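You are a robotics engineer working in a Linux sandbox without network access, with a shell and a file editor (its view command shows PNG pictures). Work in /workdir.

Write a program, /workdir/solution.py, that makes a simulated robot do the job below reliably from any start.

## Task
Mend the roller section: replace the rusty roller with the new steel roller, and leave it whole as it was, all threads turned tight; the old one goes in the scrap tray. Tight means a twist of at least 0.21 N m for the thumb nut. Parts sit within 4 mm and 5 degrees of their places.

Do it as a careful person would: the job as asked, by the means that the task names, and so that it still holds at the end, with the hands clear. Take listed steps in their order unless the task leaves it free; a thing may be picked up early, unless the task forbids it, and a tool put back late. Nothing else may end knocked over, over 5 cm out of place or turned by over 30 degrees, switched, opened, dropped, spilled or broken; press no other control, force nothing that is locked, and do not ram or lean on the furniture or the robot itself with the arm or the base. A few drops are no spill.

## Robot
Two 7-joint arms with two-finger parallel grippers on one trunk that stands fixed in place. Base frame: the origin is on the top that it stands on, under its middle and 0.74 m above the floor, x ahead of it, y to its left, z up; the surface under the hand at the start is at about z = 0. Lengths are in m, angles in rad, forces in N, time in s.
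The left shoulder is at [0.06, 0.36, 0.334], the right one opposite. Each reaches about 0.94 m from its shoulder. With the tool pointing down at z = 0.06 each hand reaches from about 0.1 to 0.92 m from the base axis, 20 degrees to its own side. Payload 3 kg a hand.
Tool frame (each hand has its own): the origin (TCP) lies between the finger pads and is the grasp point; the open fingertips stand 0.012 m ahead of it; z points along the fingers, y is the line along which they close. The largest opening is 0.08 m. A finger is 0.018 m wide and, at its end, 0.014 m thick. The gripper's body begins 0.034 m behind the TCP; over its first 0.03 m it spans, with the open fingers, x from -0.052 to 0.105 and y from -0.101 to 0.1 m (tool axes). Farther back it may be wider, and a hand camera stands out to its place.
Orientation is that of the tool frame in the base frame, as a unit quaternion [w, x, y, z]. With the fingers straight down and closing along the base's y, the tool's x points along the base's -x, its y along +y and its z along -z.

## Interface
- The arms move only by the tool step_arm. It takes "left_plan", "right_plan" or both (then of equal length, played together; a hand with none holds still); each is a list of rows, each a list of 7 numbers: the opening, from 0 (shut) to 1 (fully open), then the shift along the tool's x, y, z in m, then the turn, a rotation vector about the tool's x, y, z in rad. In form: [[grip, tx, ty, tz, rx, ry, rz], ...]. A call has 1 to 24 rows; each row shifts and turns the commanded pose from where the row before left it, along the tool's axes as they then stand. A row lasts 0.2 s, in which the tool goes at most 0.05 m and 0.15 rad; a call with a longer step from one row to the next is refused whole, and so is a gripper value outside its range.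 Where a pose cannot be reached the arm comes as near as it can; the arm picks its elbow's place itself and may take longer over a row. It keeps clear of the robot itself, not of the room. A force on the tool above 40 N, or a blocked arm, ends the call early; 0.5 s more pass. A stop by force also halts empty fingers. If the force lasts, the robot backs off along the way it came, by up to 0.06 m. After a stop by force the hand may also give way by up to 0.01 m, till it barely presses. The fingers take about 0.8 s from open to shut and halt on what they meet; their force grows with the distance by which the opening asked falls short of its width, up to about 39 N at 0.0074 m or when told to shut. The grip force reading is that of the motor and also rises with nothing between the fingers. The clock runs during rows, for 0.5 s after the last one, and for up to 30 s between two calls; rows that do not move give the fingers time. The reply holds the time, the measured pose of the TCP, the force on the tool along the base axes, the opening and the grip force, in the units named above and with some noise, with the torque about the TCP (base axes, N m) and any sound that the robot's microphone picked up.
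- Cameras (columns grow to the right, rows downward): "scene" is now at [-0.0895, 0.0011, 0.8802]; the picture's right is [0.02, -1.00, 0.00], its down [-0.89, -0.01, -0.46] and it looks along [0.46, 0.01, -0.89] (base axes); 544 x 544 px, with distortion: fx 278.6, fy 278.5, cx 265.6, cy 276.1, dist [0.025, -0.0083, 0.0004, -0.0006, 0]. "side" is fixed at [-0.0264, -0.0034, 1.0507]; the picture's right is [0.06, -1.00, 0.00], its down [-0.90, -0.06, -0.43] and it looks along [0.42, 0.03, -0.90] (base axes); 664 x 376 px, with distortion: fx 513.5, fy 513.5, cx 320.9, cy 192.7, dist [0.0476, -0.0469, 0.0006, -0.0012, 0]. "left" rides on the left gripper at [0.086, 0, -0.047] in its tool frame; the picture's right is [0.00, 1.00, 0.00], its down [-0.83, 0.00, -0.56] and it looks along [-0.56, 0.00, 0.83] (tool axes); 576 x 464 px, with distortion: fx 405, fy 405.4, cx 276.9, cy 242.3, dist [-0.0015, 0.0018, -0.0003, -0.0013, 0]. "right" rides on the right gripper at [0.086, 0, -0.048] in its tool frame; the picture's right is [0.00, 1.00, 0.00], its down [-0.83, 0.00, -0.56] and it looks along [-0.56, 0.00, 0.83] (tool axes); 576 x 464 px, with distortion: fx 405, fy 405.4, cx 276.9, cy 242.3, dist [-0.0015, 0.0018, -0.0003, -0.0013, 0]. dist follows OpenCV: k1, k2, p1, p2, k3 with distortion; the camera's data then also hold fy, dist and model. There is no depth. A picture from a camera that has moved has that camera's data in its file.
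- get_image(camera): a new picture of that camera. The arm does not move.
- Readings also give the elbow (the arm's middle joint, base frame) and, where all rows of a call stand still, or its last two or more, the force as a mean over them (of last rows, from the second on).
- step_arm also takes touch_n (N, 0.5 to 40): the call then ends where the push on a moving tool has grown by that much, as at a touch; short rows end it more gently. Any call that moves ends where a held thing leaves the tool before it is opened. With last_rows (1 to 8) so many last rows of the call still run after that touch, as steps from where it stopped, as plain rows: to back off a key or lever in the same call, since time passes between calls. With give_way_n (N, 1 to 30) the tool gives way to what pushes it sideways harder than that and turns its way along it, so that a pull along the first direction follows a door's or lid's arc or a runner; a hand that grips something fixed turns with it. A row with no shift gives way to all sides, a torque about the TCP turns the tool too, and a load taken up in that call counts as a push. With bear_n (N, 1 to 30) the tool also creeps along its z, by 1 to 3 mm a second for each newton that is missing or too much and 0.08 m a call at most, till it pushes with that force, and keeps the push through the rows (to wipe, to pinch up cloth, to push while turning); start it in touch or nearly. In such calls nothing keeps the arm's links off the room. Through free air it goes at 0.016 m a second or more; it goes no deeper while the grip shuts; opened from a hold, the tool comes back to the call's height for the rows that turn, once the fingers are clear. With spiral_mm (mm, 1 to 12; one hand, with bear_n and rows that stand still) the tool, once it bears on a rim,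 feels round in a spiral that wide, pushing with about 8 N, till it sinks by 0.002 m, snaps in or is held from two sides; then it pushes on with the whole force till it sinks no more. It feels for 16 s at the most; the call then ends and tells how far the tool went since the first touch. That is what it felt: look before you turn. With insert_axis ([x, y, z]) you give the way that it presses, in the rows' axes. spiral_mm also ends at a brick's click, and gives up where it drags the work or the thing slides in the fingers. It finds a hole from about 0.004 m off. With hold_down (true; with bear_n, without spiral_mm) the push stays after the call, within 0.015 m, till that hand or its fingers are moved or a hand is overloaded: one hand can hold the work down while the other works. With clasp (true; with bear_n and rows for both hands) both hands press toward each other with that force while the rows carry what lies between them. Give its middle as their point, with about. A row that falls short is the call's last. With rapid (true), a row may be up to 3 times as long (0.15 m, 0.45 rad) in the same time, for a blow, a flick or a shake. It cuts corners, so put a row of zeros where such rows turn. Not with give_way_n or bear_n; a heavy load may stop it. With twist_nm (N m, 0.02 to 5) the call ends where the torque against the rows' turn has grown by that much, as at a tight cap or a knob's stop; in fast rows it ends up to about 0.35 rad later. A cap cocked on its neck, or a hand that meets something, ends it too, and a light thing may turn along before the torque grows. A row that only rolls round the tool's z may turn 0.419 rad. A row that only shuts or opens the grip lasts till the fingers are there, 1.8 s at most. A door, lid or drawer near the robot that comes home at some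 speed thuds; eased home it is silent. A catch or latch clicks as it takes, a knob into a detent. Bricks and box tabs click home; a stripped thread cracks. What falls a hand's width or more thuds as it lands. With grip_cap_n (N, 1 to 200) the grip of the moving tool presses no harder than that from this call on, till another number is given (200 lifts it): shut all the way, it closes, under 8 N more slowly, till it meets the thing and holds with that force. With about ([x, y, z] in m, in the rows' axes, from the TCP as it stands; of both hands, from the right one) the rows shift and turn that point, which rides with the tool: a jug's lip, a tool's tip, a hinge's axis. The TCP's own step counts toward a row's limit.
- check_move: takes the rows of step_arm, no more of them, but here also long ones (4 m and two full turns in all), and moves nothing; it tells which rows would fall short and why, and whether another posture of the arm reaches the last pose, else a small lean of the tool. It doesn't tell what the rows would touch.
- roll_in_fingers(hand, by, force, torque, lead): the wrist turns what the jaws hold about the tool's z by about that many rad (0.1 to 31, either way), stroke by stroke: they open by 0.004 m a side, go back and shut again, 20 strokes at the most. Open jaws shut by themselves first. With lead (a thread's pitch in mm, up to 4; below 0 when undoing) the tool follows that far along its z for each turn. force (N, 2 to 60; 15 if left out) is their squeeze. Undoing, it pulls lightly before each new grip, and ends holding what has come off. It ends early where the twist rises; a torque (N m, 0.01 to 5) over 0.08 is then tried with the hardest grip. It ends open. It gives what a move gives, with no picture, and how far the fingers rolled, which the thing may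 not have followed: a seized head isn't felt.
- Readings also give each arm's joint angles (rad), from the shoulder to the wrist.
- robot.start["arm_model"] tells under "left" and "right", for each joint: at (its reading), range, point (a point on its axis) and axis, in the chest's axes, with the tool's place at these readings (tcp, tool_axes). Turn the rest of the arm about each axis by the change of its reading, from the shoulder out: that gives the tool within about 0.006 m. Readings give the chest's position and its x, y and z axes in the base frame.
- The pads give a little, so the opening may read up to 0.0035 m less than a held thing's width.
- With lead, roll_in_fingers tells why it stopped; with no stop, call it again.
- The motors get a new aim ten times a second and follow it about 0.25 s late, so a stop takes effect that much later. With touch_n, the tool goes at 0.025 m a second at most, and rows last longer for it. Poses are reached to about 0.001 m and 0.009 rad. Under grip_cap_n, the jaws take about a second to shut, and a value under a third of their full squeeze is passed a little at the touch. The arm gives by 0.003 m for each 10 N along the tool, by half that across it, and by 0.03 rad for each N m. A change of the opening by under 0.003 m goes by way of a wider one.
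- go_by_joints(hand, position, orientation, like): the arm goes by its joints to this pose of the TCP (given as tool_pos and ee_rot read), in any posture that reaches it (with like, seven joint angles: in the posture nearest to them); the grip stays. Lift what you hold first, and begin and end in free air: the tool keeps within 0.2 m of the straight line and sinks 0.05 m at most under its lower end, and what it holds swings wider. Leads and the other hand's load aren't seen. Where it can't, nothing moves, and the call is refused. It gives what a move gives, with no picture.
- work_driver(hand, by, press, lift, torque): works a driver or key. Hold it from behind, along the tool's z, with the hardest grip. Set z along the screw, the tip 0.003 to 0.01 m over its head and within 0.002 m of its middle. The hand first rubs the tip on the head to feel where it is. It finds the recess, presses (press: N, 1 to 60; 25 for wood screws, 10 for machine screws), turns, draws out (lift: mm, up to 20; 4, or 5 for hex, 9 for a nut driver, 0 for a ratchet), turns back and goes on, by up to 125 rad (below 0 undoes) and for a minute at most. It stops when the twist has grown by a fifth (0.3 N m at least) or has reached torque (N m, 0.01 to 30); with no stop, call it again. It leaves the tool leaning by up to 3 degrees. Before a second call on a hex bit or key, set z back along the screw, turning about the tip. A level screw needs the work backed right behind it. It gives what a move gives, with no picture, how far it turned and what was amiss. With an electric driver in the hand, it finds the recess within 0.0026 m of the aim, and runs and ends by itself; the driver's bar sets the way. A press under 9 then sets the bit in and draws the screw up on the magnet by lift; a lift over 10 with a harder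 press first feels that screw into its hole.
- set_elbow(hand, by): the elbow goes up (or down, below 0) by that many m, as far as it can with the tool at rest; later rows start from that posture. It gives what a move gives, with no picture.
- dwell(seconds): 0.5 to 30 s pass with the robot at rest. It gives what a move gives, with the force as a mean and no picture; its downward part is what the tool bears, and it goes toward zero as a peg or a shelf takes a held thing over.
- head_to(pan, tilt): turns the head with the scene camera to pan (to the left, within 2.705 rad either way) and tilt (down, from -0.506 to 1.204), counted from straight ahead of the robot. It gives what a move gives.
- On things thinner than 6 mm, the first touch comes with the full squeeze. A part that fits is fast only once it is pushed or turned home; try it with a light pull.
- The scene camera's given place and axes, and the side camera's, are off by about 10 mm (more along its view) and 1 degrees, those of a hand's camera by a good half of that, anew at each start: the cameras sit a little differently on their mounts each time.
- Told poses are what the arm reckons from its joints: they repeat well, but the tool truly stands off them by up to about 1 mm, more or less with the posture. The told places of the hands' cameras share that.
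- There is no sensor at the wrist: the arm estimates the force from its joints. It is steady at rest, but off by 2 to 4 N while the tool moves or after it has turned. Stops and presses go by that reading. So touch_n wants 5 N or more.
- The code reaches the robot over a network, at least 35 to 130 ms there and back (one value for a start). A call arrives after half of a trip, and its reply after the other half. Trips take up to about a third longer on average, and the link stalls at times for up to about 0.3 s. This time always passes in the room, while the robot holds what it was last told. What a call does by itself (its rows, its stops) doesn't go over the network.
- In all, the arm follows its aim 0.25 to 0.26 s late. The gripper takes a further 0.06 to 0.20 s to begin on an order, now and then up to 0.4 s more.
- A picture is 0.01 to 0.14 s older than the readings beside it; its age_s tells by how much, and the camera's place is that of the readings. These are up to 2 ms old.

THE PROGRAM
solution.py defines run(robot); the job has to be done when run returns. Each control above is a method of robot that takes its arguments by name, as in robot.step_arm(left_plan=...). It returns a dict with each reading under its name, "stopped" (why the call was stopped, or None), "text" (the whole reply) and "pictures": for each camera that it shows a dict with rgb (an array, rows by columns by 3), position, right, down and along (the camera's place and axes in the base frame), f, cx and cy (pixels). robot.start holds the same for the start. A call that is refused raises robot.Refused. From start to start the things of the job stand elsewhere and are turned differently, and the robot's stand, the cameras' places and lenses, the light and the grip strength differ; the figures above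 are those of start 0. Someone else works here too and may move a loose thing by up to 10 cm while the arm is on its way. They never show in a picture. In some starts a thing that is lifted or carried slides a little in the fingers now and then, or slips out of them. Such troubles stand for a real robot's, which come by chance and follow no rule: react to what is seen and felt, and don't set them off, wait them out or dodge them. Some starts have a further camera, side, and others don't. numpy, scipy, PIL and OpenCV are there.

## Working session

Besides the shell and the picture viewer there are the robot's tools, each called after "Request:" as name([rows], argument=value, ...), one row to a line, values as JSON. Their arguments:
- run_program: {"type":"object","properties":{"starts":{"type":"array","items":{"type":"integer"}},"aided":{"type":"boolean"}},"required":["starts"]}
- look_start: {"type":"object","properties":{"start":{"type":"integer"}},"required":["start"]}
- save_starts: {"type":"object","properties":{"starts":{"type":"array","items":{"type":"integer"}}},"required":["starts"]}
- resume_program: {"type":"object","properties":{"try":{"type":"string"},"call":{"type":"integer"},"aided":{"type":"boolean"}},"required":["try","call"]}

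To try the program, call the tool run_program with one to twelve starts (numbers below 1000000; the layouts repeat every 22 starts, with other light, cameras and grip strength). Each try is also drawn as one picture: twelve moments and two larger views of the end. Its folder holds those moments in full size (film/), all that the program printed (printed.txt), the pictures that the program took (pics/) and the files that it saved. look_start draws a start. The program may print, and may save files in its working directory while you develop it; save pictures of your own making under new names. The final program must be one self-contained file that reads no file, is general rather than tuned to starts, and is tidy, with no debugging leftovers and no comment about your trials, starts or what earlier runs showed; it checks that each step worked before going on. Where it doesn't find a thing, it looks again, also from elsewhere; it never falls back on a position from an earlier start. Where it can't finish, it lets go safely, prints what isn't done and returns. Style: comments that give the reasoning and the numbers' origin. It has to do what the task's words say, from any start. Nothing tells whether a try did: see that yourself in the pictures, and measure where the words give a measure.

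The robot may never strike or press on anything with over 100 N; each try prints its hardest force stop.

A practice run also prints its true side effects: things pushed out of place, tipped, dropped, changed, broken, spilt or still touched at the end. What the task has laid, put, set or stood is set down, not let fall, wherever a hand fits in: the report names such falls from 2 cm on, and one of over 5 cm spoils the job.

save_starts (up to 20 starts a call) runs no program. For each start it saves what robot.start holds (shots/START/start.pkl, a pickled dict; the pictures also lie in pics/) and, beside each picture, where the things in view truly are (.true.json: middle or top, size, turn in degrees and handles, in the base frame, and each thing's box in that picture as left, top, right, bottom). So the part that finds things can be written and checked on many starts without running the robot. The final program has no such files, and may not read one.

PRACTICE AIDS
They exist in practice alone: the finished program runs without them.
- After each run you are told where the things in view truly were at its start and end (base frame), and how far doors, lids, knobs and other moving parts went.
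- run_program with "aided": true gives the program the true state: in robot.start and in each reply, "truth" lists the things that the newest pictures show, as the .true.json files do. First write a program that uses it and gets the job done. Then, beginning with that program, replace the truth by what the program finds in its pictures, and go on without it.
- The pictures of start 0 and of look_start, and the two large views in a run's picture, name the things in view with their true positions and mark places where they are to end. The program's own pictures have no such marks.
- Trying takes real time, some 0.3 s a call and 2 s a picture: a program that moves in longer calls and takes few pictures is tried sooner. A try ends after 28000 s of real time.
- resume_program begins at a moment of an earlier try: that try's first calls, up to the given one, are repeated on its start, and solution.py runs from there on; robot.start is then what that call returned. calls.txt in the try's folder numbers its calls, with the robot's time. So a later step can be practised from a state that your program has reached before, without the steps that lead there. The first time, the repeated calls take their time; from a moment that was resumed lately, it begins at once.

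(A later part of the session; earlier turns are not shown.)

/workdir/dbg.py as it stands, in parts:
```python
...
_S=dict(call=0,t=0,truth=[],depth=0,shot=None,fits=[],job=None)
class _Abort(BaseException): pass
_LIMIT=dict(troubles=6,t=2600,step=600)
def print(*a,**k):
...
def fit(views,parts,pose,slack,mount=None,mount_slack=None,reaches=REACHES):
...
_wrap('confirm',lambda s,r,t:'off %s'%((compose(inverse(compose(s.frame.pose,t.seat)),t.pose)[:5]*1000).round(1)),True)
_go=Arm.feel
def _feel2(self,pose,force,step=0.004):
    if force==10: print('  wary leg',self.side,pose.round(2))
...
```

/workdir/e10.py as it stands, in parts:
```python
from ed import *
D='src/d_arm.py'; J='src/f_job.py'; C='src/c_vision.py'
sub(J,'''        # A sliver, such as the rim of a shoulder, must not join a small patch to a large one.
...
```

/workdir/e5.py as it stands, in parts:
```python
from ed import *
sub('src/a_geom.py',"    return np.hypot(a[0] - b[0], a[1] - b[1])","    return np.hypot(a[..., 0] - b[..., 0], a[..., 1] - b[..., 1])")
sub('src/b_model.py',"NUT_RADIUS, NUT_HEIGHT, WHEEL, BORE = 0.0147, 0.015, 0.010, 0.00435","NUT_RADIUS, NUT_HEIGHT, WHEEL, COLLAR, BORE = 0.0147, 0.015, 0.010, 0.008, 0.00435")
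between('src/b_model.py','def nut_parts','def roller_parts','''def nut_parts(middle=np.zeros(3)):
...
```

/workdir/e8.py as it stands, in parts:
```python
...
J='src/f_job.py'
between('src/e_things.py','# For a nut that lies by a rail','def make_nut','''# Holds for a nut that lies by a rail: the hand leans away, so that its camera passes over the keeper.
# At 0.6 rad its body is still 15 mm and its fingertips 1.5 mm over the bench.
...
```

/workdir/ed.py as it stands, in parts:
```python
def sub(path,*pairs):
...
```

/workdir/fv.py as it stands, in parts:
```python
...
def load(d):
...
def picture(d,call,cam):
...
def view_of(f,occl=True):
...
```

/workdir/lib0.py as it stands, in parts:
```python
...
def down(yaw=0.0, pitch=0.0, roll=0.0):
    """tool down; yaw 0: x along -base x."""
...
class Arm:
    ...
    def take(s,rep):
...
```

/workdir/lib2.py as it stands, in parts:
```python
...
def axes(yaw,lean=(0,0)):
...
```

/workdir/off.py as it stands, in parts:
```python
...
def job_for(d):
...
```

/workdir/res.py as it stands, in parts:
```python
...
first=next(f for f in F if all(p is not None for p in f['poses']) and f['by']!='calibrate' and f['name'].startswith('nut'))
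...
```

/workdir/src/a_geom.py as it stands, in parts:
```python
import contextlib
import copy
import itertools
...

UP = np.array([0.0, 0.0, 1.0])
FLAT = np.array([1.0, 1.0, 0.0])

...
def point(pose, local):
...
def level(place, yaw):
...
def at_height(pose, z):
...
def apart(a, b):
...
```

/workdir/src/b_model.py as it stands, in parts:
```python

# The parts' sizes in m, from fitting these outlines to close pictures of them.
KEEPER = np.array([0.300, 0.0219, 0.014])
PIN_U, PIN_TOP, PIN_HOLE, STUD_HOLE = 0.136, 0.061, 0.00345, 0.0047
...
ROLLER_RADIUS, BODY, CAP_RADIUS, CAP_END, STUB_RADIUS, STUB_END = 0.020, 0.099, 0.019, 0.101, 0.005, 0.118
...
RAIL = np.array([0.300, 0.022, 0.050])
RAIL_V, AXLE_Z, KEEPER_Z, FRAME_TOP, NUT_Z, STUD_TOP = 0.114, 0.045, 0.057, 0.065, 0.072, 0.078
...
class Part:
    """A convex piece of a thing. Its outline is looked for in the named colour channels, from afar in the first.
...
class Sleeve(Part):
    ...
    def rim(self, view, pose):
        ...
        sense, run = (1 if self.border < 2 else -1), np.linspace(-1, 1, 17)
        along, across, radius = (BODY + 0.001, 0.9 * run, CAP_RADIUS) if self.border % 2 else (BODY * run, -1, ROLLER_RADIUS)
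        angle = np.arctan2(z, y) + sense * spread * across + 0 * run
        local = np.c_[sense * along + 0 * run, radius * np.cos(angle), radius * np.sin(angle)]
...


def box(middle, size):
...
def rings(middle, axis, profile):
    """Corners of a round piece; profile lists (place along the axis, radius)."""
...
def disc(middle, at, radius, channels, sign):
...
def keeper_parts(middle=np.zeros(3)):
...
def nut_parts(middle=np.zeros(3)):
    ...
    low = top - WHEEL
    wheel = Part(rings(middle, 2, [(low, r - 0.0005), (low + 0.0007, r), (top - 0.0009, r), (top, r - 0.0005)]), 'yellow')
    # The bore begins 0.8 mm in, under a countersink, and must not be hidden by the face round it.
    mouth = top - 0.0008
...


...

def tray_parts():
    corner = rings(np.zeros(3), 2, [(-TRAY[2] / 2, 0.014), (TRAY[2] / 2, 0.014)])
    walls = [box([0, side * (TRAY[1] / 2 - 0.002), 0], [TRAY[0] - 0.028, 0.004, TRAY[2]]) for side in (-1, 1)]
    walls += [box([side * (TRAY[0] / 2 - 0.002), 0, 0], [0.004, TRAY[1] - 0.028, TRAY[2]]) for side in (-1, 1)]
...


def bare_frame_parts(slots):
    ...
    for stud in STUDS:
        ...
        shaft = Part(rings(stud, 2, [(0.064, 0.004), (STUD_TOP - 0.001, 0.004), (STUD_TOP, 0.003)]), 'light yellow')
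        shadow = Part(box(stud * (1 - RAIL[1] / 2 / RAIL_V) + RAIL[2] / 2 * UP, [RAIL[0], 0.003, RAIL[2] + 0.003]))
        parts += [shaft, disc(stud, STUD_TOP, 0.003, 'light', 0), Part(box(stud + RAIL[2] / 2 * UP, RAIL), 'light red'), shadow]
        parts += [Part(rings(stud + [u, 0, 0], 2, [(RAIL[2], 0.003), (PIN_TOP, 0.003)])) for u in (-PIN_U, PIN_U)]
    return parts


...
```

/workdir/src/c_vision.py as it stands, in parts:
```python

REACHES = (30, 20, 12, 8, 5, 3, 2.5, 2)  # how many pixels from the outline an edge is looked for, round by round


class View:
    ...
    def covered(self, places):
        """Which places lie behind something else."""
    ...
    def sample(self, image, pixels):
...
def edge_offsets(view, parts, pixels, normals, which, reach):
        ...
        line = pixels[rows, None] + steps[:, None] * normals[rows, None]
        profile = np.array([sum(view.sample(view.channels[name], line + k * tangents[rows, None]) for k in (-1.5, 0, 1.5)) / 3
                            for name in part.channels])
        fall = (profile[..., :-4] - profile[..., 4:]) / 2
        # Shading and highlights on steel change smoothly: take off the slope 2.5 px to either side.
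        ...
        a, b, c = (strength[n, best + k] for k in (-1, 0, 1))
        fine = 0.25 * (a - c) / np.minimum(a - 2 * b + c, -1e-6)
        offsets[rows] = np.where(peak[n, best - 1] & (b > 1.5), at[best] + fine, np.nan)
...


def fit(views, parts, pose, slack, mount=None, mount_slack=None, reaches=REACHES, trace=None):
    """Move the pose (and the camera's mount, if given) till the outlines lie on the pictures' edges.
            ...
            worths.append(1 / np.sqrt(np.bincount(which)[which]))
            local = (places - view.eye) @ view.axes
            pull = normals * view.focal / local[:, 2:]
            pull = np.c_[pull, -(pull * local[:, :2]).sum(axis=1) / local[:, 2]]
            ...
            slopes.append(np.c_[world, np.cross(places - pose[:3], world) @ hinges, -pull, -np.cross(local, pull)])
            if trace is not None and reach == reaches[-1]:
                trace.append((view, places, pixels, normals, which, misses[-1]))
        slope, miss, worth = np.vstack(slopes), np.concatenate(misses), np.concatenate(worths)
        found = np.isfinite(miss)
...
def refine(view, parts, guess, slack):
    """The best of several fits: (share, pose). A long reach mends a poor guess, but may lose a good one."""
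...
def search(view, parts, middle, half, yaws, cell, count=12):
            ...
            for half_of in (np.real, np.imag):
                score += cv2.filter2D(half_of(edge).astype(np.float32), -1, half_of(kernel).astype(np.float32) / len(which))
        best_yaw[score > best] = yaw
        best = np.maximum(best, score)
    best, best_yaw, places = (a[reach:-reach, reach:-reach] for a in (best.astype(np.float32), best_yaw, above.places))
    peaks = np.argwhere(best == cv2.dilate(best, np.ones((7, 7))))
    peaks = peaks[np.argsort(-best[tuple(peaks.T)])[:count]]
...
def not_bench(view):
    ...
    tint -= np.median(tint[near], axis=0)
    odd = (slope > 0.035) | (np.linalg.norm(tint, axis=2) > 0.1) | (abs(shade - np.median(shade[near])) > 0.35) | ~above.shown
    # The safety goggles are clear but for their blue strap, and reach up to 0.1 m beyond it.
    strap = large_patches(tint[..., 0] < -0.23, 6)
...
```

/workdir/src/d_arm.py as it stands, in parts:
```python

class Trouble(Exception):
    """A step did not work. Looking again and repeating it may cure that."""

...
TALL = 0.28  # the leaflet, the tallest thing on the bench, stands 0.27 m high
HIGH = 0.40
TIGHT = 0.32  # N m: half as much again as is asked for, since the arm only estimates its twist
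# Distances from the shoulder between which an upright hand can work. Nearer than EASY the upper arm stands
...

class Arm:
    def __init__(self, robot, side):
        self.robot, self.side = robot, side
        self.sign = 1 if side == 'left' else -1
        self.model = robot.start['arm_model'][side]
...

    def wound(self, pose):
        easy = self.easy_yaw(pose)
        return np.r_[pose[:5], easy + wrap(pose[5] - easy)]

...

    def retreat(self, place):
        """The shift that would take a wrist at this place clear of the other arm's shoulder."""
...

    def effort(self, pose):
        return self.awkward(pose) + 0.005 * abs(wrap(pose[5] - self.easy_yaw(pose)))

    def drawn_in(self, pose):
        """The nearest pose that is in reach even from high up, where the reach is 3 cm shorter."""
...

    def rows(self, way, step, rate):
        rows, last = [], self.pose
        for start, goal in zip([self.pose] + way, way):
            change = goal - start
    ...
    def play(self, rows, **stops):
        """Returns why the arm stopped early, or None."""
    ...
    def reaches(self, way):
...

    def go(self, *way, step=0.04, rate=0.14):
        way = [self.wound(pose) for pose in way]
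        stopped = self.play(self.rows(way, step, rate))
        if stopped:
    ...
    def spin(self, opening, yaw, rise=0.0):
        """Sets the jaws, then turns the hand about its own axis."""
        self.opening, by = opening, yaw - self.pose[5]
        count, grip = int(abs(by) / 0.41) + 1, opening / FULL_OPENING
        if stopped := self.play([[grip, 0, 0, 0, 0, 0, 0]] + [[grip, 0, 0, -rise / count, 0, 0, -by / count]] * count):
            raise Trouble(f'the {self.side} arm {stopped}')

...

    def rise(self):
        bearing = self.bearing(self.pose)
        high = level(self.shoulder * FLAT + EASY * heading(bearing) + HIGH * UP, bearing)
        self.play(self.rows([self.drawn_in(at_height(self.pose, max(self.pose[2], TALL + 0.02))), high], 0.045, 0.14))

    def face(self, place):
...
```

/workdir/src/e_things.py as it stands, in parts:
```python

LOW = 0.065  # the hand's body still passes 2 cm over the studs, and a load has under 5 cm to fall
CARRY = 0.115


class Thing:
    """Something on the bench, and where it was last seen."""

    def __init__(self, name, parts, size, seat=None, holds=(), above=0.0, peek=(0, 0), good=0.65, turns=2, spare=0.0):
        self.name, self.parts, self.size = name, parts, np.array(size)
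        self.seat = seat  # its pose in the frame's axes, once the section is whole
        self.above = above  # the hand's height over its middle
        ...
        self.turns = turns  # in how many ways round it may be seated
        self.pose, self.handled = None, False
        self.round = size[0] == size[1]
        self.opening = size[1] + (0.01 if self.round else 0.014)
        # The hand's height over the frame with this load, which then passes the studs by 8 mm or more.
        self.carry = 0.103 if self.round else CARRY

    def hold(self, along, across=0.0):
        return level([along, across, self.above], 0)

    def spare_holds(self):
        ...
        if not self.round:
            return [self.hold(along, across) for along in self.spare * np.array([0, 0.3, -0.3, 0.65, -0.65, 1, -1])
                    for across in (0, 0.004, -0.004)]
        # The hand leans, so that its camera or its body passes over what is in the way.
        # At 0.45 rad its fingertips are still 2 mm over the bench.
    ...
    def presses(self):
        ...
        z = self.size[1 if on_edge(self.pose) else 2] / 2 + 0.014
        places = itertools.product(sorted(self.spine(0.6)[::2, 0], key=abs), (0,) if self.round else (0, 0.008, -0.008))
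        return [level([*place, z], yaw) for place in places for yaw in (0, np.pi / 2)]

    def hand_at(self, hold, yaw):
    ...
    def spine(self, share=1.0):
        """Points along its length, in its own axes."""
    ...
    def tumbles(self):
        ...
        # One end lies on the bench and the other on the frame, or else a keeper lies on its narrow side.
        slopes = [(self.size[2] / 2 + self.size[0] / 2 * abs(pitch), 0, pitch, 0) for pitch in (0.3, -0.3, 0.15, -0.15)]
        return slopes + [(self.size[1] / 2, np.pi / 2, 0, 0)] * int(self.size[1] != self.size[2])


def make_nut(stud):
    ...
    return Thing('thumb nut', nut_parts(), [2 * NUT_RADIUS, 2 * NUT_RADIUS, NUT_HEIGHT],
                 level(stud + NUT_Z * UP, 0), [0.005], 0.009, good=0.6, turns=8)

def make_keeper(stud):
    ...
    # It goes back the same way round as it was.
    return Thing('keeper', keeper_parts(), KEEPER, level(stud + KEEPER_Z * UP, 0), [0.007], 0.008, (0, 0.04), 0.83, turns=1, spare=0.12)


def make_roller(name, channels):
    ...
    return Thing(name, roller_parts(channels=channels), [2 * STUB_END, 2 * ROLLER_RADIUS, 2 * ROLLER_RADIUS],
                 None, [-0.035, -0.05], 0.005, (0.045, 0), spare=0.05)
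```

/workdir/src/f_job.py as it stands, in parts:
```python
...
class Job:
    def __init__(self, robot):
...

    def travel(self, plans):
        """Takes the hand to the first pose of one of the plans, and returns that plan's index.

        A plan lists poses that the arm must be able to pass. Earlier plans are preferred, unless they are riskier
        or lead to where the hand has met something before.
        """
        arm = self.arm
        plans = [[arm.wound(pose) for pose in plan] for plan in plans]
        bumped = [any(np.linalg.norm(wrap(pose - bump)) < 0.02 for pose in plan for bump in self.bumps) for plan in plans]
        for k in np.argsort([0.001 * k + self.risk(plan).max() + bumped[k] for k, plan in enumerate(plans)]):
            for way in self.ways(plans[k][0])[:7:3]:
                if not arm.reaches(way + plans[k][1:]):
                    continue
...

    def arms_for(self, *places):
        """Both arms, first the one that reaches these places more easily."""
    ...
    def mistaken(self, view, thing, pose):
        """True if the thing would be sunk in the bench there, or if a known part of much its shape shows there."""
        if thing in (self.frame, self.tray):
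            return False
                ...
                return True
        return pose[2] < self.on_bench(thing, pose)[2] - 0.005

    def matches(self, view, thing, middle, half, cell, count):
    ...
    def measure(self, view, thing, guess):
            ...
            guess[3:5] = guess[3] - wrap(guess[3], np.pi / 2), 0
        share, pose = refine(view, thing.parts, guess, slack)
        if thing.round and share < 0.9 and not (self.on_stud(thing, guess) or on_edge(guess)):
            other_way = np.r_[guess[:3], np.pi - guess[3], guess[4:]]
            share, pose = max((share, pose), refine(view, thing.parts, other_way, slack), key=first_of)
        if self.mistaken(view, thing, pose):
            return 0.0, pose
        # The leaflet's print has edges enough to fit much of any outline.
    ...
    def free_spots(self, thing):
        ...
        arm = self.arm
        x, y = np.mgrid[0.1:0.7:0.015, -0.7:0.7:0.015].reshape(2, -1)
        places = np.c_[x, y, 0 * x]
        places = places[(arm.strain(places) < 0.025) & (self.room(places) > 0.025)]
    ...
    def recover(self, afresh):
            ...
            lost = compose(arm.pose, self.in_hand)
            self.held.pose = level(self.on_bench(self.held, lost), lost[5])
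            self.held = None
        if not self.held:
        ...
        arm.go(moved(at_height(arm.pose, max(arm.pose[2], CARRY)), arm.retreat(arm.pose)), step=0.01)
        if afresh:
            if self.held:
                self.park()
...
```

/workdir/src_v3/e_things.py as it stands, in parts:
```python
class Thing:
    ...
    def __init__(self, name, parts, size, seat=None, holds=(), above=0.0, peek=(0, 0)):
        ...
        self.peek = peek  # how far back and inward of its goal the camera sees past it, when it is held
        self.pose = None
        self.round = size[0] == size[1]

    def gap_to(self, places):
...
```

```bash
cd /workdir; cp -r src src_v6; cat ed.py; cat > e11.py <<'E'
from ed import *
J='src/f_job.py'; A='src/d_arm.py'
sub(J,'''        """True if the thing would be sunk in the bench there, or if a known part of much its shape shows there."""
''','''        """True if the thing would be sunk or hidden there, or if a known part of much its shape shows there."""
''',
'''        return pose[2] < self.on_bench(thing, pose)[2] - 0.005
''','''        return self.sunk(thing, pose) or view.covered(point(pose, thing.spine()) + thing.size[2] / 2 * UP).mean() > 0.8

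    def sunk(self, thing, pose):
        return pose[2] < self.on_bench(thing, pose)[2] - 0.005
''',
'''        share, pose = refine(view, thing.parts, guess, slack)
        if thing.round and share < 0.9''','''        share, pose = refine(view, thing.parts, guess, slack)
        if self.sunk(thing, pose) and not thing.round:
            # A reflection can pass for an edge, so that the thing seems thinner and farther. Hold its height at first.
            _, pose = refine(view, thing.parts, guess, slack * [1, 1, 0, 0, 0, 1])
            pose, _, share = fit([view], thing.parts, pose, slack, reaches=REACHES[4:])
        if thing.round and share < 0.9''',
'''        x, y = np.mgrid[0.1:0.7:0.015, -0.7:0.7:0.015].reshape(2, -1)
''','''        # Nearer than 0.16 m, the hand would be between the robot's own feet.
        x, y = np.mgrid[0.16:0.7:0.015, -0.7:0.7:0.015].reshape(2, -1)
''',
'''            self.held.pose = level(self.on_bench(self.held, lost), lost[5])
''','''            if apart(lost, self.held.pose) > 0.01:
                self.held.pose = level(self.on_bench(self.held, lost), lost[5])
''',
'''        arm = self.arm
        plans = [[arm.wound(pose) for pose in plan] for plan in plans]
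''','''        arm = self.arm
        if arm.twisted() and not self.held:
            arm.rise()
            arm.face(plans[0][0])
        plans = [[arm.wound(pose) for pose in plan] for plan in plans]
''')
sub(A,'''    def retreat(self, place):''','''    def twisted(self):
        """True if the upper arm has rolled over as it passed the upright. The shoulder's joints then soon meet their ends."""
        return abs(self.joints[2]) > 1.2

    def retreat(self, place):''')
sub('dbg.py',"troubles=6","troubles=12")
E
python3 e11.py; ./mk.sh dbg.py; cat res.py
```

```text
def sub(path,*pairs):
    s=open(path).read()
    for a,b in zip(pairs[::2],pairs[1::2]):
        assert s.count(a)==1,(path,s.count(a),a)
        s=s.replace(a,b)
    open(path,'w').write(s)
def between(path,a,b,new):
    s=open(path).read(); i=s.index(a); j=s.index(b,i+1) if b else len(s)
    open(path,'w').write(s[:i]+new+s[j:])
1701 solution.py
"""res.py RUN CALL ARM 'step:thing,...' [extra.py] : builds solution.py that goes on from that call"""
from off import *
import base64,subprocess
d='runs/'+sys.argv[1]; call=int(sys.argv[2]); side=sys.argv[3]
F=load(d); job,view,L=job_for(d)
cam=lambda f:f['shot'][1]
mounts={}
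for f in F:
    if f['idle'] and f['mount'] is not None and cam(f)!='scene': mounts[cam(f)]=f['mount']
for f in F:
    if f['by']=='calibrate' or not f['idle']:
        if cam(f)!='scene' and cam(f) not in mounts or (f['by']!='measure' and np.abs(f['out'][1]).sum()>0): mounts[cam(f)]=f['out'][1]
first=next(f for f in F if all(p is not None for p in f['poses']) and f['by']!='calibrate' and f['name'].startswith('nut'))
for t,p in zip(job.things,first['poses']): t.pose=p
job.map_clutter(view)
f=next((f for f in F if f['shot'][0]>call),F[-1])
st=dict(poses=f['poses'],held=f['held'],in_hand=f['in_hand'],idle=f['idle'],mounts=mounts,low=job.low_clutter.data.astype(np.float16),tall=job.tall_clutter.data.astype(np.float16),side=side,steps=sys.argv[4].replace('?',f['name']),call=call)
import zlib
code='''
import base64,zlib
_ST=pickle.loads(zlib.decompress(base64.b64decode(%r)))
_NM=['frame','tray','old','new','nut0','nut1','keeper0','keeper1']
def _restore(self):
    for t,p in zip(self.things,_ST['poses']): t.pose=p
    self.idle=_ST['idle']; self.held=None if _ST['held'] is None else self.things[_ST['held']]; self.in_hand=_ST['in_hand']
    self.low_clutter,self.tall_clutter=cKDTree(_ST['low'].astype(float)),cKDTree(_ST['tall'].astype(float))
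    for a in self.arms:
        a.mount=_ST['mounts'][a.side]
        if a.side==_ST['side']:
            self.arm=a
            if self.held: a.opening=0
    self.old.seat=self.new.seat=level([[u for u in SLOTS if u not in self.idle][0],0,AXLE_Z],np.pi/2); self.frame.parts=bare_frame_parts(self.idle)
def _work(self):
    _restore(self)
    for t in self.things[2:]: t.handled=t is self.held or (t is not self.new and np.linalg.norm(t.pose[:3]-point(self.frame.pose,t.seat[:3]))>0.005)
    self.things[_NM.index(_ST['steps'].split(',')[0].split(':')[1])].handled=True
    for s in _ST['steps'].split(','):
        a,b=s.split(':')
        _S['t0']=_S['t']
        if not self.attempt(getattr(self,a),self.things[_NM.index(b)]): print('Not done',s); break
    self.use(None)
Job.work=_work
_run2=run
def run(robot):
    prep(robot); _S['call']=_ST['call']+2; _S['t0']=_S['t']=robot.start['t']; _LIMIT['t']=robot.start['t']+2500; _run2(robot)
'''%base64.b64encode(zlib.compress(pickle.dumps(st)))
open('/tmp/res_part.py','w').write(code)
r=subprocess.run(['./mk.sh','dbg.py','prep.py','/tmp/res_part.py']+sys.argv[5:],capture_output=True,text=True); print(r.stdout,r.stderr)
print(st['steps'],f['held'])
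```

```bash
cd /workdir; cat > solution.py <<'E'
def run(robot):
    print(robot.start['right_tool_pos'], robot.start['right_joint angles'])
    rows=[[0,0,0,0.002,0,0,0]]*20
    print(robot.check_move(right_plan=rows)['text'][:600])
    for k in range(4):
        r=robot.step_arm(right_plan=rows[:5],touch_n=6)
        print(r['stopped'], r['right_tool_pos'], r['right_wrist_force'], r['right_joint angles'], r['right_finger_gap'])
        print([l for l in r['text'].split('\n') if not l.startswith(('left','right','chest','head','t:'))][:4])
    robot.get_image(camera='right'); robot.get_image(camera='scene')
E
```

```text
(no output)
```

Request:
resume_program(try="041_start259", call=322, aided=true)

```text
start 259: the program ran to its end; ended at 648 s after 7 calls; force stops 0; side effects: rs roller1 is still touched; picture: runs/042_start259/film.png
truly, at the start (base frame, m): roller section frame middle [0.282, -0.134, 0.039], turned -88.0 degrees; steel roller middle [0.17, -0.138, 0.045], turned -88.0 degrees; steel roller middle [0.158, 0.145, 0.028], turned -120.0 degrees; steel roller middle [0.32, -0.133, 0.045], turned -88.0 degrees; steel roller middle [0.395, -0.131, 0.045], turned -88.0 degrees; yellow keeper bar middle [0.279, -0.02, 0.057], turned -88.0 degrees; yellow keeper bar middle [0.286, -0.248, 0.057], turned -88.0 degrees; thumb nut middle [0.279, -0.02, 0.072], turned -88.0 degrees; thumb nut middle [0.286, -0.248, 0.072], turned -88.0 degrees; rusty roller middle [0.245, -0.136, 0.045], turned -88.0 degrees; leaflet middle [0.665, -0.235, 0.133], turned -98.0 degrees; scrap tray middle [0.265, -0.465, 0.02], turned -90.0 degrees; tool box lid middle [0.689, 0.32, 0.167], turned to -0.0 degrees (shut 0.0, open 105.0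); safety goggles middle [0.68, -0.67, 0.037], turned -65.0 degrees
truly, at the end (base frame, m): roller section frame middle [0.282, -0.134, 0.039], turned -88.0 degrees; steel roller middle [0.17, -0.138, 0.045], turned -88.0 degrees; steel roller middle [0.244, -0.137, 0.064], turned 92.0 degrees; steel roller middle [0.32, -0.133, 0.045], turned -88.0 degrees; steel roller middle [0.395, -0.131, 0.045], turned -88.0 degrees; yellow keeper bar middle [0.385, 0.274, 0.007], turned -43.0 degrees; yellow keeper bar middle [0.384, 0.17, 0.007], turned -44.0 degrees; thumb nut middle [0.43, 0.11, 0.008], turned -132.0 degrees; thumb nut middle [0.385, -0.356, 0.008], turned -73.0 degrees; rusty roller middle [0.266, -0.454, 0.024], turned -91.0 degrees; roller cradle middle [0.158, 0.145, 0.01], turned -120.0 degrees; scrap tray middle [0.265, -0.465, 0.02], turned -90.0 degrees; leaflet middle [0.665, -0.235, 0.133], turned -98.0 degrees
truly, parts that move: tool box lid turns from 0 (shut) to 105 (open) degrees: -0 at the start, -0 to -0 on the way, -0 at the end
[0.2427, -0.1019, 0.0789] [2.485, -0.157, -1.731, 2.93, -0.724, 0.243, -3.288]
every row is in reach
None [0.2432, -0.1018, 0.0704] [-0.1, -0.3, -3.8] [2.827, -0.131, -2.061, 2.929, -0.681, 0.19, -3.316] 0.0396
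[]
None [0.2432, -0.1018, 0.0704] [-0.1, 0.0, -4.2] [2.826, -0.131, -2.061, 2.929, -0.679, 0.19, -3.316] 0.0396
[]
None [0.2432, -0.1018, 0.0704] [0.0, 0.0, -4.2] [2.826, -0.131, -2.061, 2.929, -0.679, 0.19, -3.316] 0.0396
[]
None [0.2432, -0.1018, 0.0704] [-0.1, 0.1, -4.2] [2.826, -0.131, -2.061, 2.929, -0.679, 0.19, -3.316] 0.0396
[]
```

```bash
cd /workdir; cat > e12.py <<'E'
from ed import *
J='src/f_job.py'; A='src/d_arm.py'
sub(J,'''    def travel(self, plans):
        """Takes the hand to the first pose of one of the plans, and returns that plan's index.

        A plan lists poses that the arm must be able to pass. Earlier plans are preferred, unless they are riskier
        or lead to where the hand has met something before.
        """
        arm = self.arm
        if arm.twisted() and not self.held:
            arm.rise()
            arm.face(plans[0][0])
''','''    def follow(self, plans):
        """Takes the hand to the first pose of one of the plans, and returns that plan's index.

        A plan lists poses that the arm must be able to pass. Earlier plans are preferred, unless they are riskier
        or lead to where the hand has met something before.
        """
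        arm = self.arm
''','''    def arms_for(self, *places):''','''    def travel(self, plans):
        """Like follow, but a twisted arm with no load swings round overhead and comes in again from straight behind."""
        for _ in range(2):
            if self.arm.twisted() and not self.held:
                self.arm.rise()
                self.arm.face(plans[0][0])
            chosen = self.follow(plans)
            if self.held or not self.arm.twisted():
                break
        return chosen

    def arms_for(self, *places):''',
'''        if afresh:
''','''        if afresh or arm.twisted():
''')
sub('dbg.py',"_go=Arm.feel\n","""_tw=Arm.twisted
def _tw2(self):
    r=_tw(self)
    if r and not _S['job'].held: print('  twisted',self.side,self.joints.round(1))
    return r
Arm.twisted=_tw2
_go=Arm.feel
""")
E
python3 e12.py; ./mk.sh dbg.py; cat stress.py; export OMP_NUM_THREADS=1
cat > t44.py <<'E'
from off import *
d='runs/041_start254'; F=load(d); job,view,L=job_for(d)
f=[f for f in F if f['shot'][0]==68][0]
for t,p in zip(job.things,f['poses']): t.pose=p
job.idle=f['idle']; job.map_clutter(view)
v=view_of(f); print(job.measure(v,job.new,f['guess'])); print(job.best_fit(v,job.new,f['guess'][:3],0.12,0.002))
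E
python3 t44.py
```

```text
1715 solution.py

# ---- practice-only stress: lets the load go in mid-carry, once in a step
_LIMIT.update(troubles=40,t=7000,step=900)
_RNG=np.random.default_rng()
_KINDS=dict(nut=0.8,keeper=0.6,roller=1.0)
_go0=Arm.go
def _go_drop(self,*way,step=0.04,rate=0.14):
    job=_S['job']
    if job.held and step==0.025 and _S.get('dropped')!=_S['t0']:
        _S['dropped']=_S['t0']
        if _RNG.random()<_KINDS[job.held.name.split()[-1]]:
            rows=self.rows([self.wound(p) for p in way],step,rate)
            length=np.cumsum([np.linalg.norm(r[1:4])+0.004 for r in rows]); k=int(np.searchsorted(length,_RNG.random()*length[-1]))
            head,rows=rows[:max(k-12,0)],rows[max(k-12,0):k]+[[(self.gap+0.01)/0.08,*r[1:]] for r in (rows+[[0]*7]*4)[k:k+4]]
            if head: self.play(head)
            self.play(rows); self.jaws(0)
            print('=== DROP',job.held.name,'hand',self.pose.round(3),'uv',point(inverse(job.frame.pose),self.pose[:3]).round(3))
            raise Trouble('forced drop')
    return _go0(self,*way,step=step,rate=rate)
Arm.go=_go_drop
(np.float64(0.7733814122736025), array([ 0.4218,  0.4575,  0.0194, -0.    , -0.005 ,  2.0098]))
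(np.float64(0.7733814122736025), array([ 0.4218,  0.4575,  0.0194, -0.    , -0.0049,  2.0098]))
```

```bash
cd /workdir; export OMP_NUM_THREADS=1; cp -r src src_v7; awk 'length>120{print FILENAME":"FNR": "length}' src/*.py | wc -l; cat > t45.py <<'E'
from off import *
import multiprocessing as mp
def one(d):
    F=load(d); C=[f for f in F if f['by']=='calibrate']
    job,view,L=job_for(d); job.frame.pose=C[5]['out'][0]; job.map_clutter(view)
    out=[]
    for f in (C[0],C[6]):
        v=view_of(f); s,p=job.best_fit(v,job.frame,job.on_bench(job.frame,job.frame.pose+0.05),0.2,0.003); out.append((round(float(s),2),((p-job.frame.pose)[:3]*1000).round().tolist()))
    return d[-12:],[round(float(f['out'][2]),2) for f in C[:12]],out
with mp.Pool(2) as p:
    for r in p.map(one,sorted(glob.glob('runs/041_*')+glob.glob('runs/039_*'))): print(*r)
E
python3 t45.py
```

```text
27multiprocessing.pool.RemoteTraceback: 
"""
Traceback (most recent call last):
  File "/workdir/t45.py", line 5, in one
    job,view,L=job_for(d); job.frame.pose=C[5]['out'][0]; job.map_clutter(view)
                                          ~^^^
IndexError: list index out of range
"""

The above exception was the direct cause of the following exception:

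Traceback (most recent call last):
  File "/workdir/t45.py", line 11, in <module>
    for r in p.map(one,sorted(glob.glob('runs/041_*')+glob.glob('runs/039_*'))): print(*r)
             ~~~~~^^^^^^^^^^^^^^^^^^^^^^^^^^^^^^^^^^^^^^^^^^^^^^^^^^^^^^^^^^^^^
IndexError: list index out of range
```

```bash
cd /workdir; export OMP_NUM_THREADS=1; sed -i "s/C=\[f for f in F if f\['by'\]=='calibrate'\]/C=[f for f in F if np.abs(f['out'][1]).sum()>0]/" t45.py; python3 t45.py
```

```text
039_start236 [0.94, 0.95, 0.93, 0.92, 0.93, 0.93, 0.94, 0.94, 0.89, 0.91, 0.92, 0.92] [(0.9, [7.0, 5.0, 1.0]), (0.74, [3.0, -0.0, 2.0])]
039_start237 [0.93, 0.95, 0.9, 0.91, 0.92, 0.93, 0.93, 0.95, 0.92, 0.91, 0.92, 0.92] [(0.86, [4.0, 2.0, -1.0]), (0.5, [-10.0, 1.0, 0.0])]
039_start238 [0.96, 0.96, 0.89, 0.92, 0.92, 0.92, 0.95, 0.95, 0.94, 0.95, 0.95, 0.95] [(0.95, [-2.0, -1.0, 1.0]), (0.73, [22.0, 240.0, 0.0])]
039_start239 [0.93, 0.95, 0.95, 0.94, 0.94, 0.94, 0.96, 0.96, 0.93, 0.93, 0.94, 0.94] [(0.94, [5.0, -2.0, 0.0]), (0.52, [-4.0, -6.0, -0.0])]
039_start240 [0.96, 0.95, 0.93, 0.93, 0.93, 0.94, 0.93, 0.94, 0.91, 0.92, 0.93, 0.93] [(0.86, [15.0, 221.0, 0.0]), (0.48, [-1.0, 5.0, -0.0])]
039_start241 [0.94, 0.95, 0.91, 0.92, 0.93, 0.92, 0.94, 0.96, 0.93, 0.93, 0.93, 0.93] [(0.95, [-0.0, 0.0, 1.0]), (0.76, [5.0, -3.0, -1.0])]
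039_start242 [0.94, 0.95, 0.88, 0.9, 0.91, 0.91, 0.95, 0.95, 0.91, 0.93, 0.94, 0.93] [(0.93, [-6.0, -2.0, -1.0]), (0.54, [6.0, 6.0, -0.0])]
039_start244 [0.95, 0.95, 0.9, 0.92, 0.93, 0.94, 0.95, 0.95, 0.93, 0.95, 0.95, 0.95] [(0.96, [3.0, 6.0, 1.0]), (0.95, [2.0, 4.0, 0.0])]
039_start245 [0.95, 0.95, 0.92, 0.92, 0.93, 0.93, 0.95, 0.95, 0.9, 0.91, 0.93, 0.94] [(0.49, [-11.0, 1.0, -0.0]), (0.38, [-3.0, -1.0, 0.0])]
039_start248 [0.92, 0.94, 0.88, 0.9, 0.91, 0.92, 0.95, 0.96, 0.92, 0.93, 0.93, 0.94] [(0.89, [4.0, -0.0, -2.0]), (0.43, [-7.0, 3.0, 0.0])]
039_start249 [0.97, 0.96, 0.91, 0.92, 0.93, 0.93, 0.95, 0.96, 0.94, 0.94, 0.94, 0.94] [(0.96, [4.0, -1.0, 0.0]), (0.46, [-7.0, 4.0, -0.0])]
039_start250 [0.94, 0.96, 0.91, 0.91, 0.91, 0.92, 0.95, 0.96, 0.93, 0.94, 0.94, 0.95] [(0.34, [-8.0, -10.0, 0.0]), (0.95, [2.0, 2.0, 2.0])]
041_start243 [0.97, 0.96, 0.9, 0.92, 0.92, 0.93, 0.94, 0.96, 0.94, 0.93, 0.93, 0.93] [(0.91, [15.0, 224.0, -0.0]), (0.93, [2.0, -1.0, -2.0])]
041_start246 [0.96, 0.97, 0.93, 0.94, 0.94, 0.95, 0.95, 0.96, 0.9, 0.92, 0.92, 0.93] [(0.31, [2.0, -0.0, -0.0]), (0.56, [5.0, -3.0, -0.0])]
041_start247 [0.94, 0.94, 0.94, 0.95, 0.95, 0.95, 0.94, 0.94, 0.91, 0.91, 0.92, 0.92] [(0.94, [1.0, -9.0, 0.0]), (0.49, [-4.0, 4.0, -0.0])]
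041_start251 [0.94, 0.95, 0.92, 0.92, 0.93, 0.93, 0.95, 0.95, 0.9, 0.92, 0.92, 0.92] [(0.54, [-2.0, -4.0, -0.0]), (0.95, [-1.0, -3.0, 1.0])]
041_start252 [0.94, 0.96, 0.94, 0.95, 0.94, 0.95, 0.94, 0.93, 0.91, 0.92, 0.92, 0.92] [(0.88, [3.0, 10.0, -1.0]), (0.54, [0.0, -5.0, -0.0])]
041_start253 [0.95, 0.95, 0.9, 0.92, 0.92, 0.93, 0.94, 0.96, 0.93, 0.93, 0.94, 0.94] [(0.92, [-0.0, 3.0, -1.0]), (0.57, [-5.0, 6.0, 0.0])]
041_start254 [0.95, 0.96, 0.93, 0.92, 0.92, 0.93, 0.95, 0.96, 0.95, 0.93, 0.93, 0.93] [(0.95, [9.0, -4.0, 1.0]), (0.95, [5.0, -7.0, -2.0])]
041_start255 [0.96, 0.96, 0.92, 0.92, 0.92, 0.92, 0.96, 0.96, 0.94, 0.94, 0.94, 0.95] [(0.44, [-4.0, -4.0, -0.0]), (0.65, [0.0, 2.0, 0.0])]
041_start256 [0.94, 0.74, 0.55, 0.92, 0.92, 0.93, 0.96, 0.96, 0.93, 0.94, 0.94, 0.95] [(0.63, [-9.0, 11.0, 0.0]), (0.5, [6.0, -5.0, 1.0])]
041_start257 [0.96, 0.96, 0.94, 0.94, 0.94, 0.94, 0.95, 0.96, 0.92, 0.93, 0.93, 0.94] [(0.93, [-0.0, -12.0, 1.0]), (0.51, [-3.0, -1.0, -0.0])]
041_start259 [0.95, 0.95, 0.9, 0.92, 0.92, 0.92, 0.94, 0.95, 0.92, 0.92, 0.93, 0.94] [(0.95, [-3.0, 2.0, 1.0]), (0.94, [-11.0, -7.0, 2.0])]
041_start261 [0.95, 0.96, 0.94, 0.95, 0.93, 0.94, 0.96, 0.96, 0.94, 0.95, 0.95, 0.96] [(0.4, [8.0, -2.0, 0.0]), (0.47, [8.0, 7.0, 0.0])]
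```

```bash
cd /workdir; cat > e13.py <<'E'
from ed import *
G,M,V,A,T,J=('src/'+n for n in ('a_geom.py','b_model.py','c_vision.py','d_arm.py','e_things.py','f_job.py'))
sub(G,'import contextlib\n','''"""Replaces the rusty roller of a roller section with the new steel one.

Two rails carry the rollers in open slots. On each rail a yellow keeper bar shuts the slots, and a thumb nut on a
stud holds the keeper down. So the nuts and the keepers are laid aside, the rusty roller goes into the scrap tray,
the new one into its slots, the keepers back onto their pins, and the nuts are turned tight.

The head camera tells roughly where things are. They are then measured from close by, by fitting a model's outline
to the edges in a hand camera's picture. That is good to about 1 mm once the camera's true mount has been found
from pictures of the frame. Each step ends with a look at its result, and is tried again if that is wrong.

Lengths are in m, angles in rad and forces in N.
"""
import contextlib
''','UP = np.array([0.0, 0.0, 1.0])\n','''# ======== Poses

UP = np.array([0.0, 0.0, 1.0])
''')
sub(M,'''# The parts' sizes in m, from fitting these outlines to close pictures of them.
''','''# ======== What the parts look like

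# The parts' sizes, from fitting these outlines to close pictures of them.
# In the frame's axes, u runs along the rails, v along the rollers, and z up from the bench.
''',
'''        along, across, radius = (BODY + 0.001, 0.9 * run, CAP_RADIUS) if self.border % 2 else (BODY * run, -1, ROLLER_RADIUS)
''','''        if self.border % 2:
            along, across, radius = BODY + 0.001, 0.9 * run, CAP_RADIUS
        else:
            along, across, radius = BODY * run, -1, ROLLER_RADIUS
''',
'''    wheel = Part(rings(middle, 2, [(low, r - 0.0005), (low + 0.0007, r), (top - 0.0009, r), (top, r - 0.0005)]), 'yellow')
''','''    chamfered = [(low, r - 0.0005), (low + 0.0007, r), (top - 0.0009, r), (top, r - 0.0005)]
    wheel = Part(rings(middle, 2, chamfered), 'yellow')
''',
'''def tray_parts():
''','''def tray_parts():
    """The red outside with its rounded corners, and four walls that hide what lies behind them."""
''',
'''        parts += [shaft, disc(stud, STUD_TOP, 0.003, 'light', 0), Part(box(stud + RAIL[2] / 2 * UP, RAIL), 'light red'), shadow]
        parts += [Part(rings(stud + [u, 0, 0], 2, [(RAIL[2], 0.003), (PIN_TOP, 0.003)])) for u in (-PIN_U, PIN_U)]
''','''        rail = Part(box(stud + RAIL[2] / 2 * UP, RAIL), 'light red')
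        pins = [Part(rings(stud + [u, 0, 0], 2, [(RAIL[2], 0.003), (PIN_TOP, 0.003)])) for u in (-PIN_U, PIN_U)]
        parts += [shaft, disc(stud, STUD_TOP, 0.003, 'light', 0), rail, shadow, *pins]
''',
'''        shadow = Part(box(stud * (1 - RAIL[1] / 2 / RAIL_V) + RAIL[2] / 2 * UP, [RAIL[0], 0.003, RAIL[2] + 0.003]))
''','''        inner_face = stud * (1 - RAIL[1] / 2 / RAIL_V) + RAIL[2] / 2 * UP
        shadow = Part(box(inner_face, [RAIL[0], 0.003, RAIL[2] + 0.003]))
''')
sub(V,'''
REACHES = (30''','''

# ======== Pictures

REACHES = (30''',
'''        profile = np.array([sum(view.sample(view.channels[name], line + k * tangents[rows, None]) for k in (-1.5, 0, 1.5)) / 3
                            for name in part.channels])
''','''        # The mean of three lines side by side evens out the grain.
        lines = [line + k * tangents[rows, None] for k in (-1.5, 0, 1.5)]
        profile = np.array([sum(view.sample(view.channels[name], at) for at in lines) / 3 for name in part.channels])
''',
'''        fine = 0.25 * (a - c)''','''        # A parabola through the peak places it between samples. A slope under 1.5 grey levels a pixel is grain.
        fine = 0.25 * (a - c)''',
', reaches=REACHES, trace=None):',', reaches=REACHES):',
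'''            if trace is not None and reach == reaches[-1]:
                trace.append((view, places, pixels, normals, which, misses[-1]))
''','',
'''            local = (places - view.eye) @ view.axes
            pull =''','''            # How far each point moves along its normal, in pixels, with each of the twelve numbers.
            local = (places - view.eye) @ view.axes
            pull =''',
'''                score += cv2.filter2D(half_of(edge).astype(np.float32), -1, half_of(kernel).astype(np.float32) / len(which))
''','''                image, weights = (half_of(a).astype(np.float32) for a in (edge, kernel))
                score += cv2.filter2D(image, -1, weights / len(which))
''',
'''    best, best_yaw, places = (a[reach:-reach, reach:-reach] for a in (best.astype(np.float32), best_yaw, above.places))
''','''    inner = np.s_[reach:-reach, reach:-reach]
    best, best_yaw, places = best[inner].astype(np.float32), best_yaw[inner], above.places[inner]
''',
'''    odd = (slope > 0.035) | (np.linalg.norm(tint, axis=2) > 0.1) | (abs(shade - np.median(shade[near])) > 0.35) | ~above.shown
''','''    shade -= np.median(shade[near])
    odd = (slope > 0.035) | (np.linalg.norm(tint, axis=2) > 0.1) | (abs(shade) > 0.35) | ~above.shown
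''')
sub(A,'''
class Trouble(Exception):''','''

# ======== The arms

class Trouble(Exception):''',
'''HIGH = 0.40
''','''HIGH = 0.40  # go_by_joints may sink by 0.05 m, and must still pass over it
''',
'''class Arm:
''','''class Arm:
    """One arm, with its last readings."""

''',
'''        """True if the upper arm has rolled over as it passed the upright. The shoulder's joints then soon meet their ends."""
''','''        """True if the upper arm has rolled over in passing the upright. The shoulder then soon meets its ends."""
''',
'''    def wound(self, pose):
''','''    def wound(self, pose):
        """The same pose, in that whole turn of its yaw which the wrist can take."""
''',
'''    def effort(self, pose):
''','''    def effort(self, pose):
        """Of poses that are otherwise as easy, the one with the wrist less wound up is the better."""
''',
'''    def rows(self, way, step, rate):
''','''    def rows(self, way, step, rate):
        """Rows for step_arm that pass through these poses, each at most step long and turning by at most rate."""
''',
'''    def go(self, *way, step=0.04, rate=0.14):
''','''    def go(self, *way, step=0.04, rate=0.14):
        """Moves through free air, a little under the limits of 0.05 m and 0.15 rad for a row."""
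''',
'''        """Sets the jaws, then turns the hand about its own axis."""
''','''        """Sets the jaws, then turns the hand about its own axis, for which a row may take 0.419 rad."""
''',
'''        if stopped := self.play([[grip, 0, 0, 0, 0, 0, 0]] + [[grip, 0, 0, -rise / count, 0, 0, -by / count]] * count):
''','''        rows = [[grip, 0, 0, 0, 0, 0, 0]] + [[grip, 0, 0, -rise / count, 0, 0, -by / count]] * count
        if stopped := self.play(rows):
''',
'''    def rise(self):
''','''    def rise(self):
        """Straight up and in to where swing may begin. It need not get there exactly."""
''',
'''        self.play(self.rows([self.drawn_in(at_height(self.pose, max(self.pose[2], TALL + 0.02))), high], 0.045, 0.14))
''','''        clear = self.drawn_in(at_height(self.pose, max(self.pose[2], TALL + 0.02)))
        self.play(self.rows([clear, high], 0.045, 0.14))
''')
sub(T,'''
LOW = 0.065  # the hand's body still passes 2 cm over the studs, and a load has under 5 cm to fall
CARRY = 0.115
''','''

# ======== The things of the job

# Heights of the hand's point on its way.
LOW = 0.065  # the hand's body still passes 2 cm over the studs, and a load has under 5 cm to fall
CARRY = 0.115  # a held roller passes 12 mm over the studs
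''',
'''    def __init__(self, name, parts, size, seat=None, holds=(), above=0.0, peek=(0, 0), good=0.65, turns=2, spare=0.0):
''','''    def __init__(self, name, parts, size, seat=None, holds=(), above=0.0,
                 peek=(0, 0), good=0.65, turns=2, spare=0.0):
''',
'''        self.pose, self.handled = None, False
''','''        self.pose = None
        self.handled = False  # once it has been in the fingers, it may lie anywhere and in any way
''',
'''        self.opening = size[1] + (0.01 if self.round else 0.014)
''','''        # 5 or 7 mm to spare on each side, which still lets a finger in between two rollers.
        self.opening = size[1] + (0.01 if self.round else 0.014)
''',
'''    def hold(self, along, across=0.0):
''','''    def hold(self, along, across=0.0):
        """A pose of the hand in the thing's own axes."""
''',
'''            return [self.hold(along, across) for along in self.spare * np.array([0, 0.3, -0.3, 0.65, -0.65, 1, -1])
                    for across in (0, 0.004, -0.004)]
''','''            alongs = self.spare * np.array([0, 0.3, -0.3, 0.65, -0.65, 1, -1])
            return [self.hold(along, across) for along in alongs for across in (0, 0.004, -0.004)]
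''',
'''        places = itertools.product(sorted(self.spine(0.6)[::2, 0], key=abs), (0,) if self.round else (0, 0.008, -0.008))
        return [level([*place, z], yaw) for place in places for yaw in (0, np.pi / 2)]
''','''        alongs, acrosses = sorted(self.spine(0.6)[::2, 0], key=abs), (0,) if self.round else (0, 0.008, -0.008)
        return [level([along, across, z], yaw) for along in alongs for across in acrosses for yaw in (0, np.pi / 2)]
''',
'''        slopes = [(self.size[2] / 2 + self.size[0] / 2 * abs(pitch), 0, pitch, 0) for pitch in (0.3, -0.3, 0.15, -0.15)]
        return slopes + [(self.size[1] / 2, np.pi / 2, 0, 0)] * int(self.size[1] != self.size[2])
''','''        length, width, height = self.size
        slopes = [((height + length * abs(pitch)) / 2, 0, pitch, 0) for pitch in (0.3, -0.3, 0.15, -0.15)]
        return slopes if width == height else slopes + [(width / 2, np.pi / 2, 0, 0)]
''',
'''                 level(stud + NUT_Z * UP, 0), [0.005], 0.009, good=0.6, turns=8)''',
'''                 seat=level(stud + NUT_Z * UP, 0), holds=[0.005], above=0.009, good=0.6, turns=8)''',
'''    return Thing('keeper', keeper_parts(), KEEPER, level(stud + KEEPER_Z * UP, 0), [0.007], 0.008, (0, 0.04), 0.83, turns=1, spare=0.12)
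''','''    return Thing('keeper', keeper_parts(), KEEPER, seat=level(stud + KEEPER_Z * UP, 0),
                 holds=[0.007], above=0.008, peek=(0, 0.04), good=0.83, turns=1, spare=0.12)
''',
'''                 None, [-0.035, -0.05], 0.005, (0.045, 0), spare=0.05)''','''                 holds=[-0.035, -0.05], above=0.005, peek=(0.045, 0), spare=0.05)''')
E
python3 e13.py; awk 'length>120{print FILENAME":"FNR": "$0}' src/*.py
```

```text
src/f_job.py:8:                  + [box([0.042, 0, 0.043], [0.022, 0.032, 0]), box([-0.097, 0, 0.047], [0.02, 0.03, 0]), [[-0.06, 0, 0.07]]])
src/f_job.py:44:         gaps = [(self.low_clutter.query(places[..., :2])[0] + 0.015, 0.02), (self.tall_clutter.query(places[..., :2])[0], ALOFT + 0.02)]
src/f_job.py:71:         gates = point(self.frame.pose, [[u + along, np.sign(v) * (RAIL_V + 0.065), pose[2]] for along in (0, 0.06, -0.06)])
src/f_job.py:99:         bumped = [any(np.linalg.norm(wrap(pose - bump)) < 0.02 for pose in plan for bump in self.bumps) for plan in plans]
src/f_job.py:221:         heights = [middle[2]] + [z for z in thing.size[2] / 2 + np.array([0, 0.035, FRAME_TOP]) if thing.handled and abs(z - middle[2]) > 0.015]
src/f_job.py:245:         found = self.matches(view, thing, self.on_bench(thing, BENCH), 0.6, 0.003 if thing.size[1] < 0.1 else 0.004, 150)
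src/f_job.py:314:             self.travel([[compose(frame, level([u, v * far_side, z], arm.sign * yaw + other))] for other in (0, 0.5, -0.5)])
src/f_job.py:320:             frame, mount, share = fit(views, self.frame.parts, frame * [1, 1, 0, 0, 0, 1], [0.01, 0.01, 0.001, 0.002, 0.002, 0.03],
src/f_job.py:393:             yaws = arm.bearing(thing.pose) + wrap(self.frame.pose[5] - arm.bearing(thing.pose), np.pi / 2) + all_round(24)
src/f_job.py:403:         """Sets the hand on the thing, with a grip from which the arm can take it to one of the goals. Returns its pose."""
src/f_job.py:410:             return [moved(hand, 0.035 * UP), hand] + [at_height(pose, CARRY) for end in ends for pose in (hand, end)] + ends
src/f_job.py:470:                     if self.grips(thing, thing.holds if thing.round else thing.spare_holds(), thing.opening, [shift, 0.7 * shift]):
src/f_job.py:523:             if abs(self.in_hand[4]) > (0.06 if thing.round else 0.25) or abs(self.in_hand[0] + thing.holds[0][0]) > 0.022:
src/f_job.py:595:             return [at_height(moved(hand, aside), self.held.carry + 0.01 * any(aside)), at_height(hand, self.held.carry), hand]
src/f_job.py:650:             spot = np.r_[0, 0, thing.size[2] / 2, np.pi * overturned(self.in_hand), 0, compose(arm.pose, self.in_hand)[5] + angle]
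src/f_job.py:667:         hand = self.arrive(self.frame, sorted(thing.seats(), key=lambda seat: abs(wrap(self.hand_for(compose(self.frame.pose, seat))[5] - best))))
src/f_job.py:718:         arm.go(*(self.hand_for(nut.pose - [0, 0, 0.0003 + LEAD * angle, 0, 0, angle]) for angle in np.linspace(0, turned, 12)))
src/f_job.py:736:         return thing.pose[2] < thing.size[2] and min(self.frame.gap_to(places).min(), self.tray.gap_to(places).min()) > 0
src/f_job.py:771:         """After trouble: notes a lost load and lifts the hand clear. Afresh, the next try has a new grip and posture."""
```

```bash
cd /workdir; ls e1[0-9].py; head -20 src/a_geom.py; grep -c trace src/c_vision.py; diff src_v7/f_job.py src/f_job.py | head
```

```text
e10.py
e11.py
e12.py
e13.py
"""Replaces the rusty roller of a roller section with the new steel one.

Two rails carry the rollers in open slots. On each rail a yellow keeper bar shuts the slots, and a thumb nut on a
stud holds the keeper down. So the nuts and the keepers are laid aside, the rusty roller goes into the scrap tray,
the new one into its slots, the keepers back onto their pins, and the nuts are turned tight.

The head camera tells roughly where things are. They are then measured from close by, by fitting a model's outline
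to the edges in a hand camera's picture. That is good to about 1 mm once the camera's true mount has been found
from pictures of the frame. Each step ends with a look at its result, and is tried again if that is wrong.

Lengths are in m, angles in rad and forces in N.
"""
import contextlib
import copy
import itertools

import cv2
import numpy as np
from scipy.spatial import ConvexHull, cKDTree
from scipy.spatial.transform import Rotation
0
```

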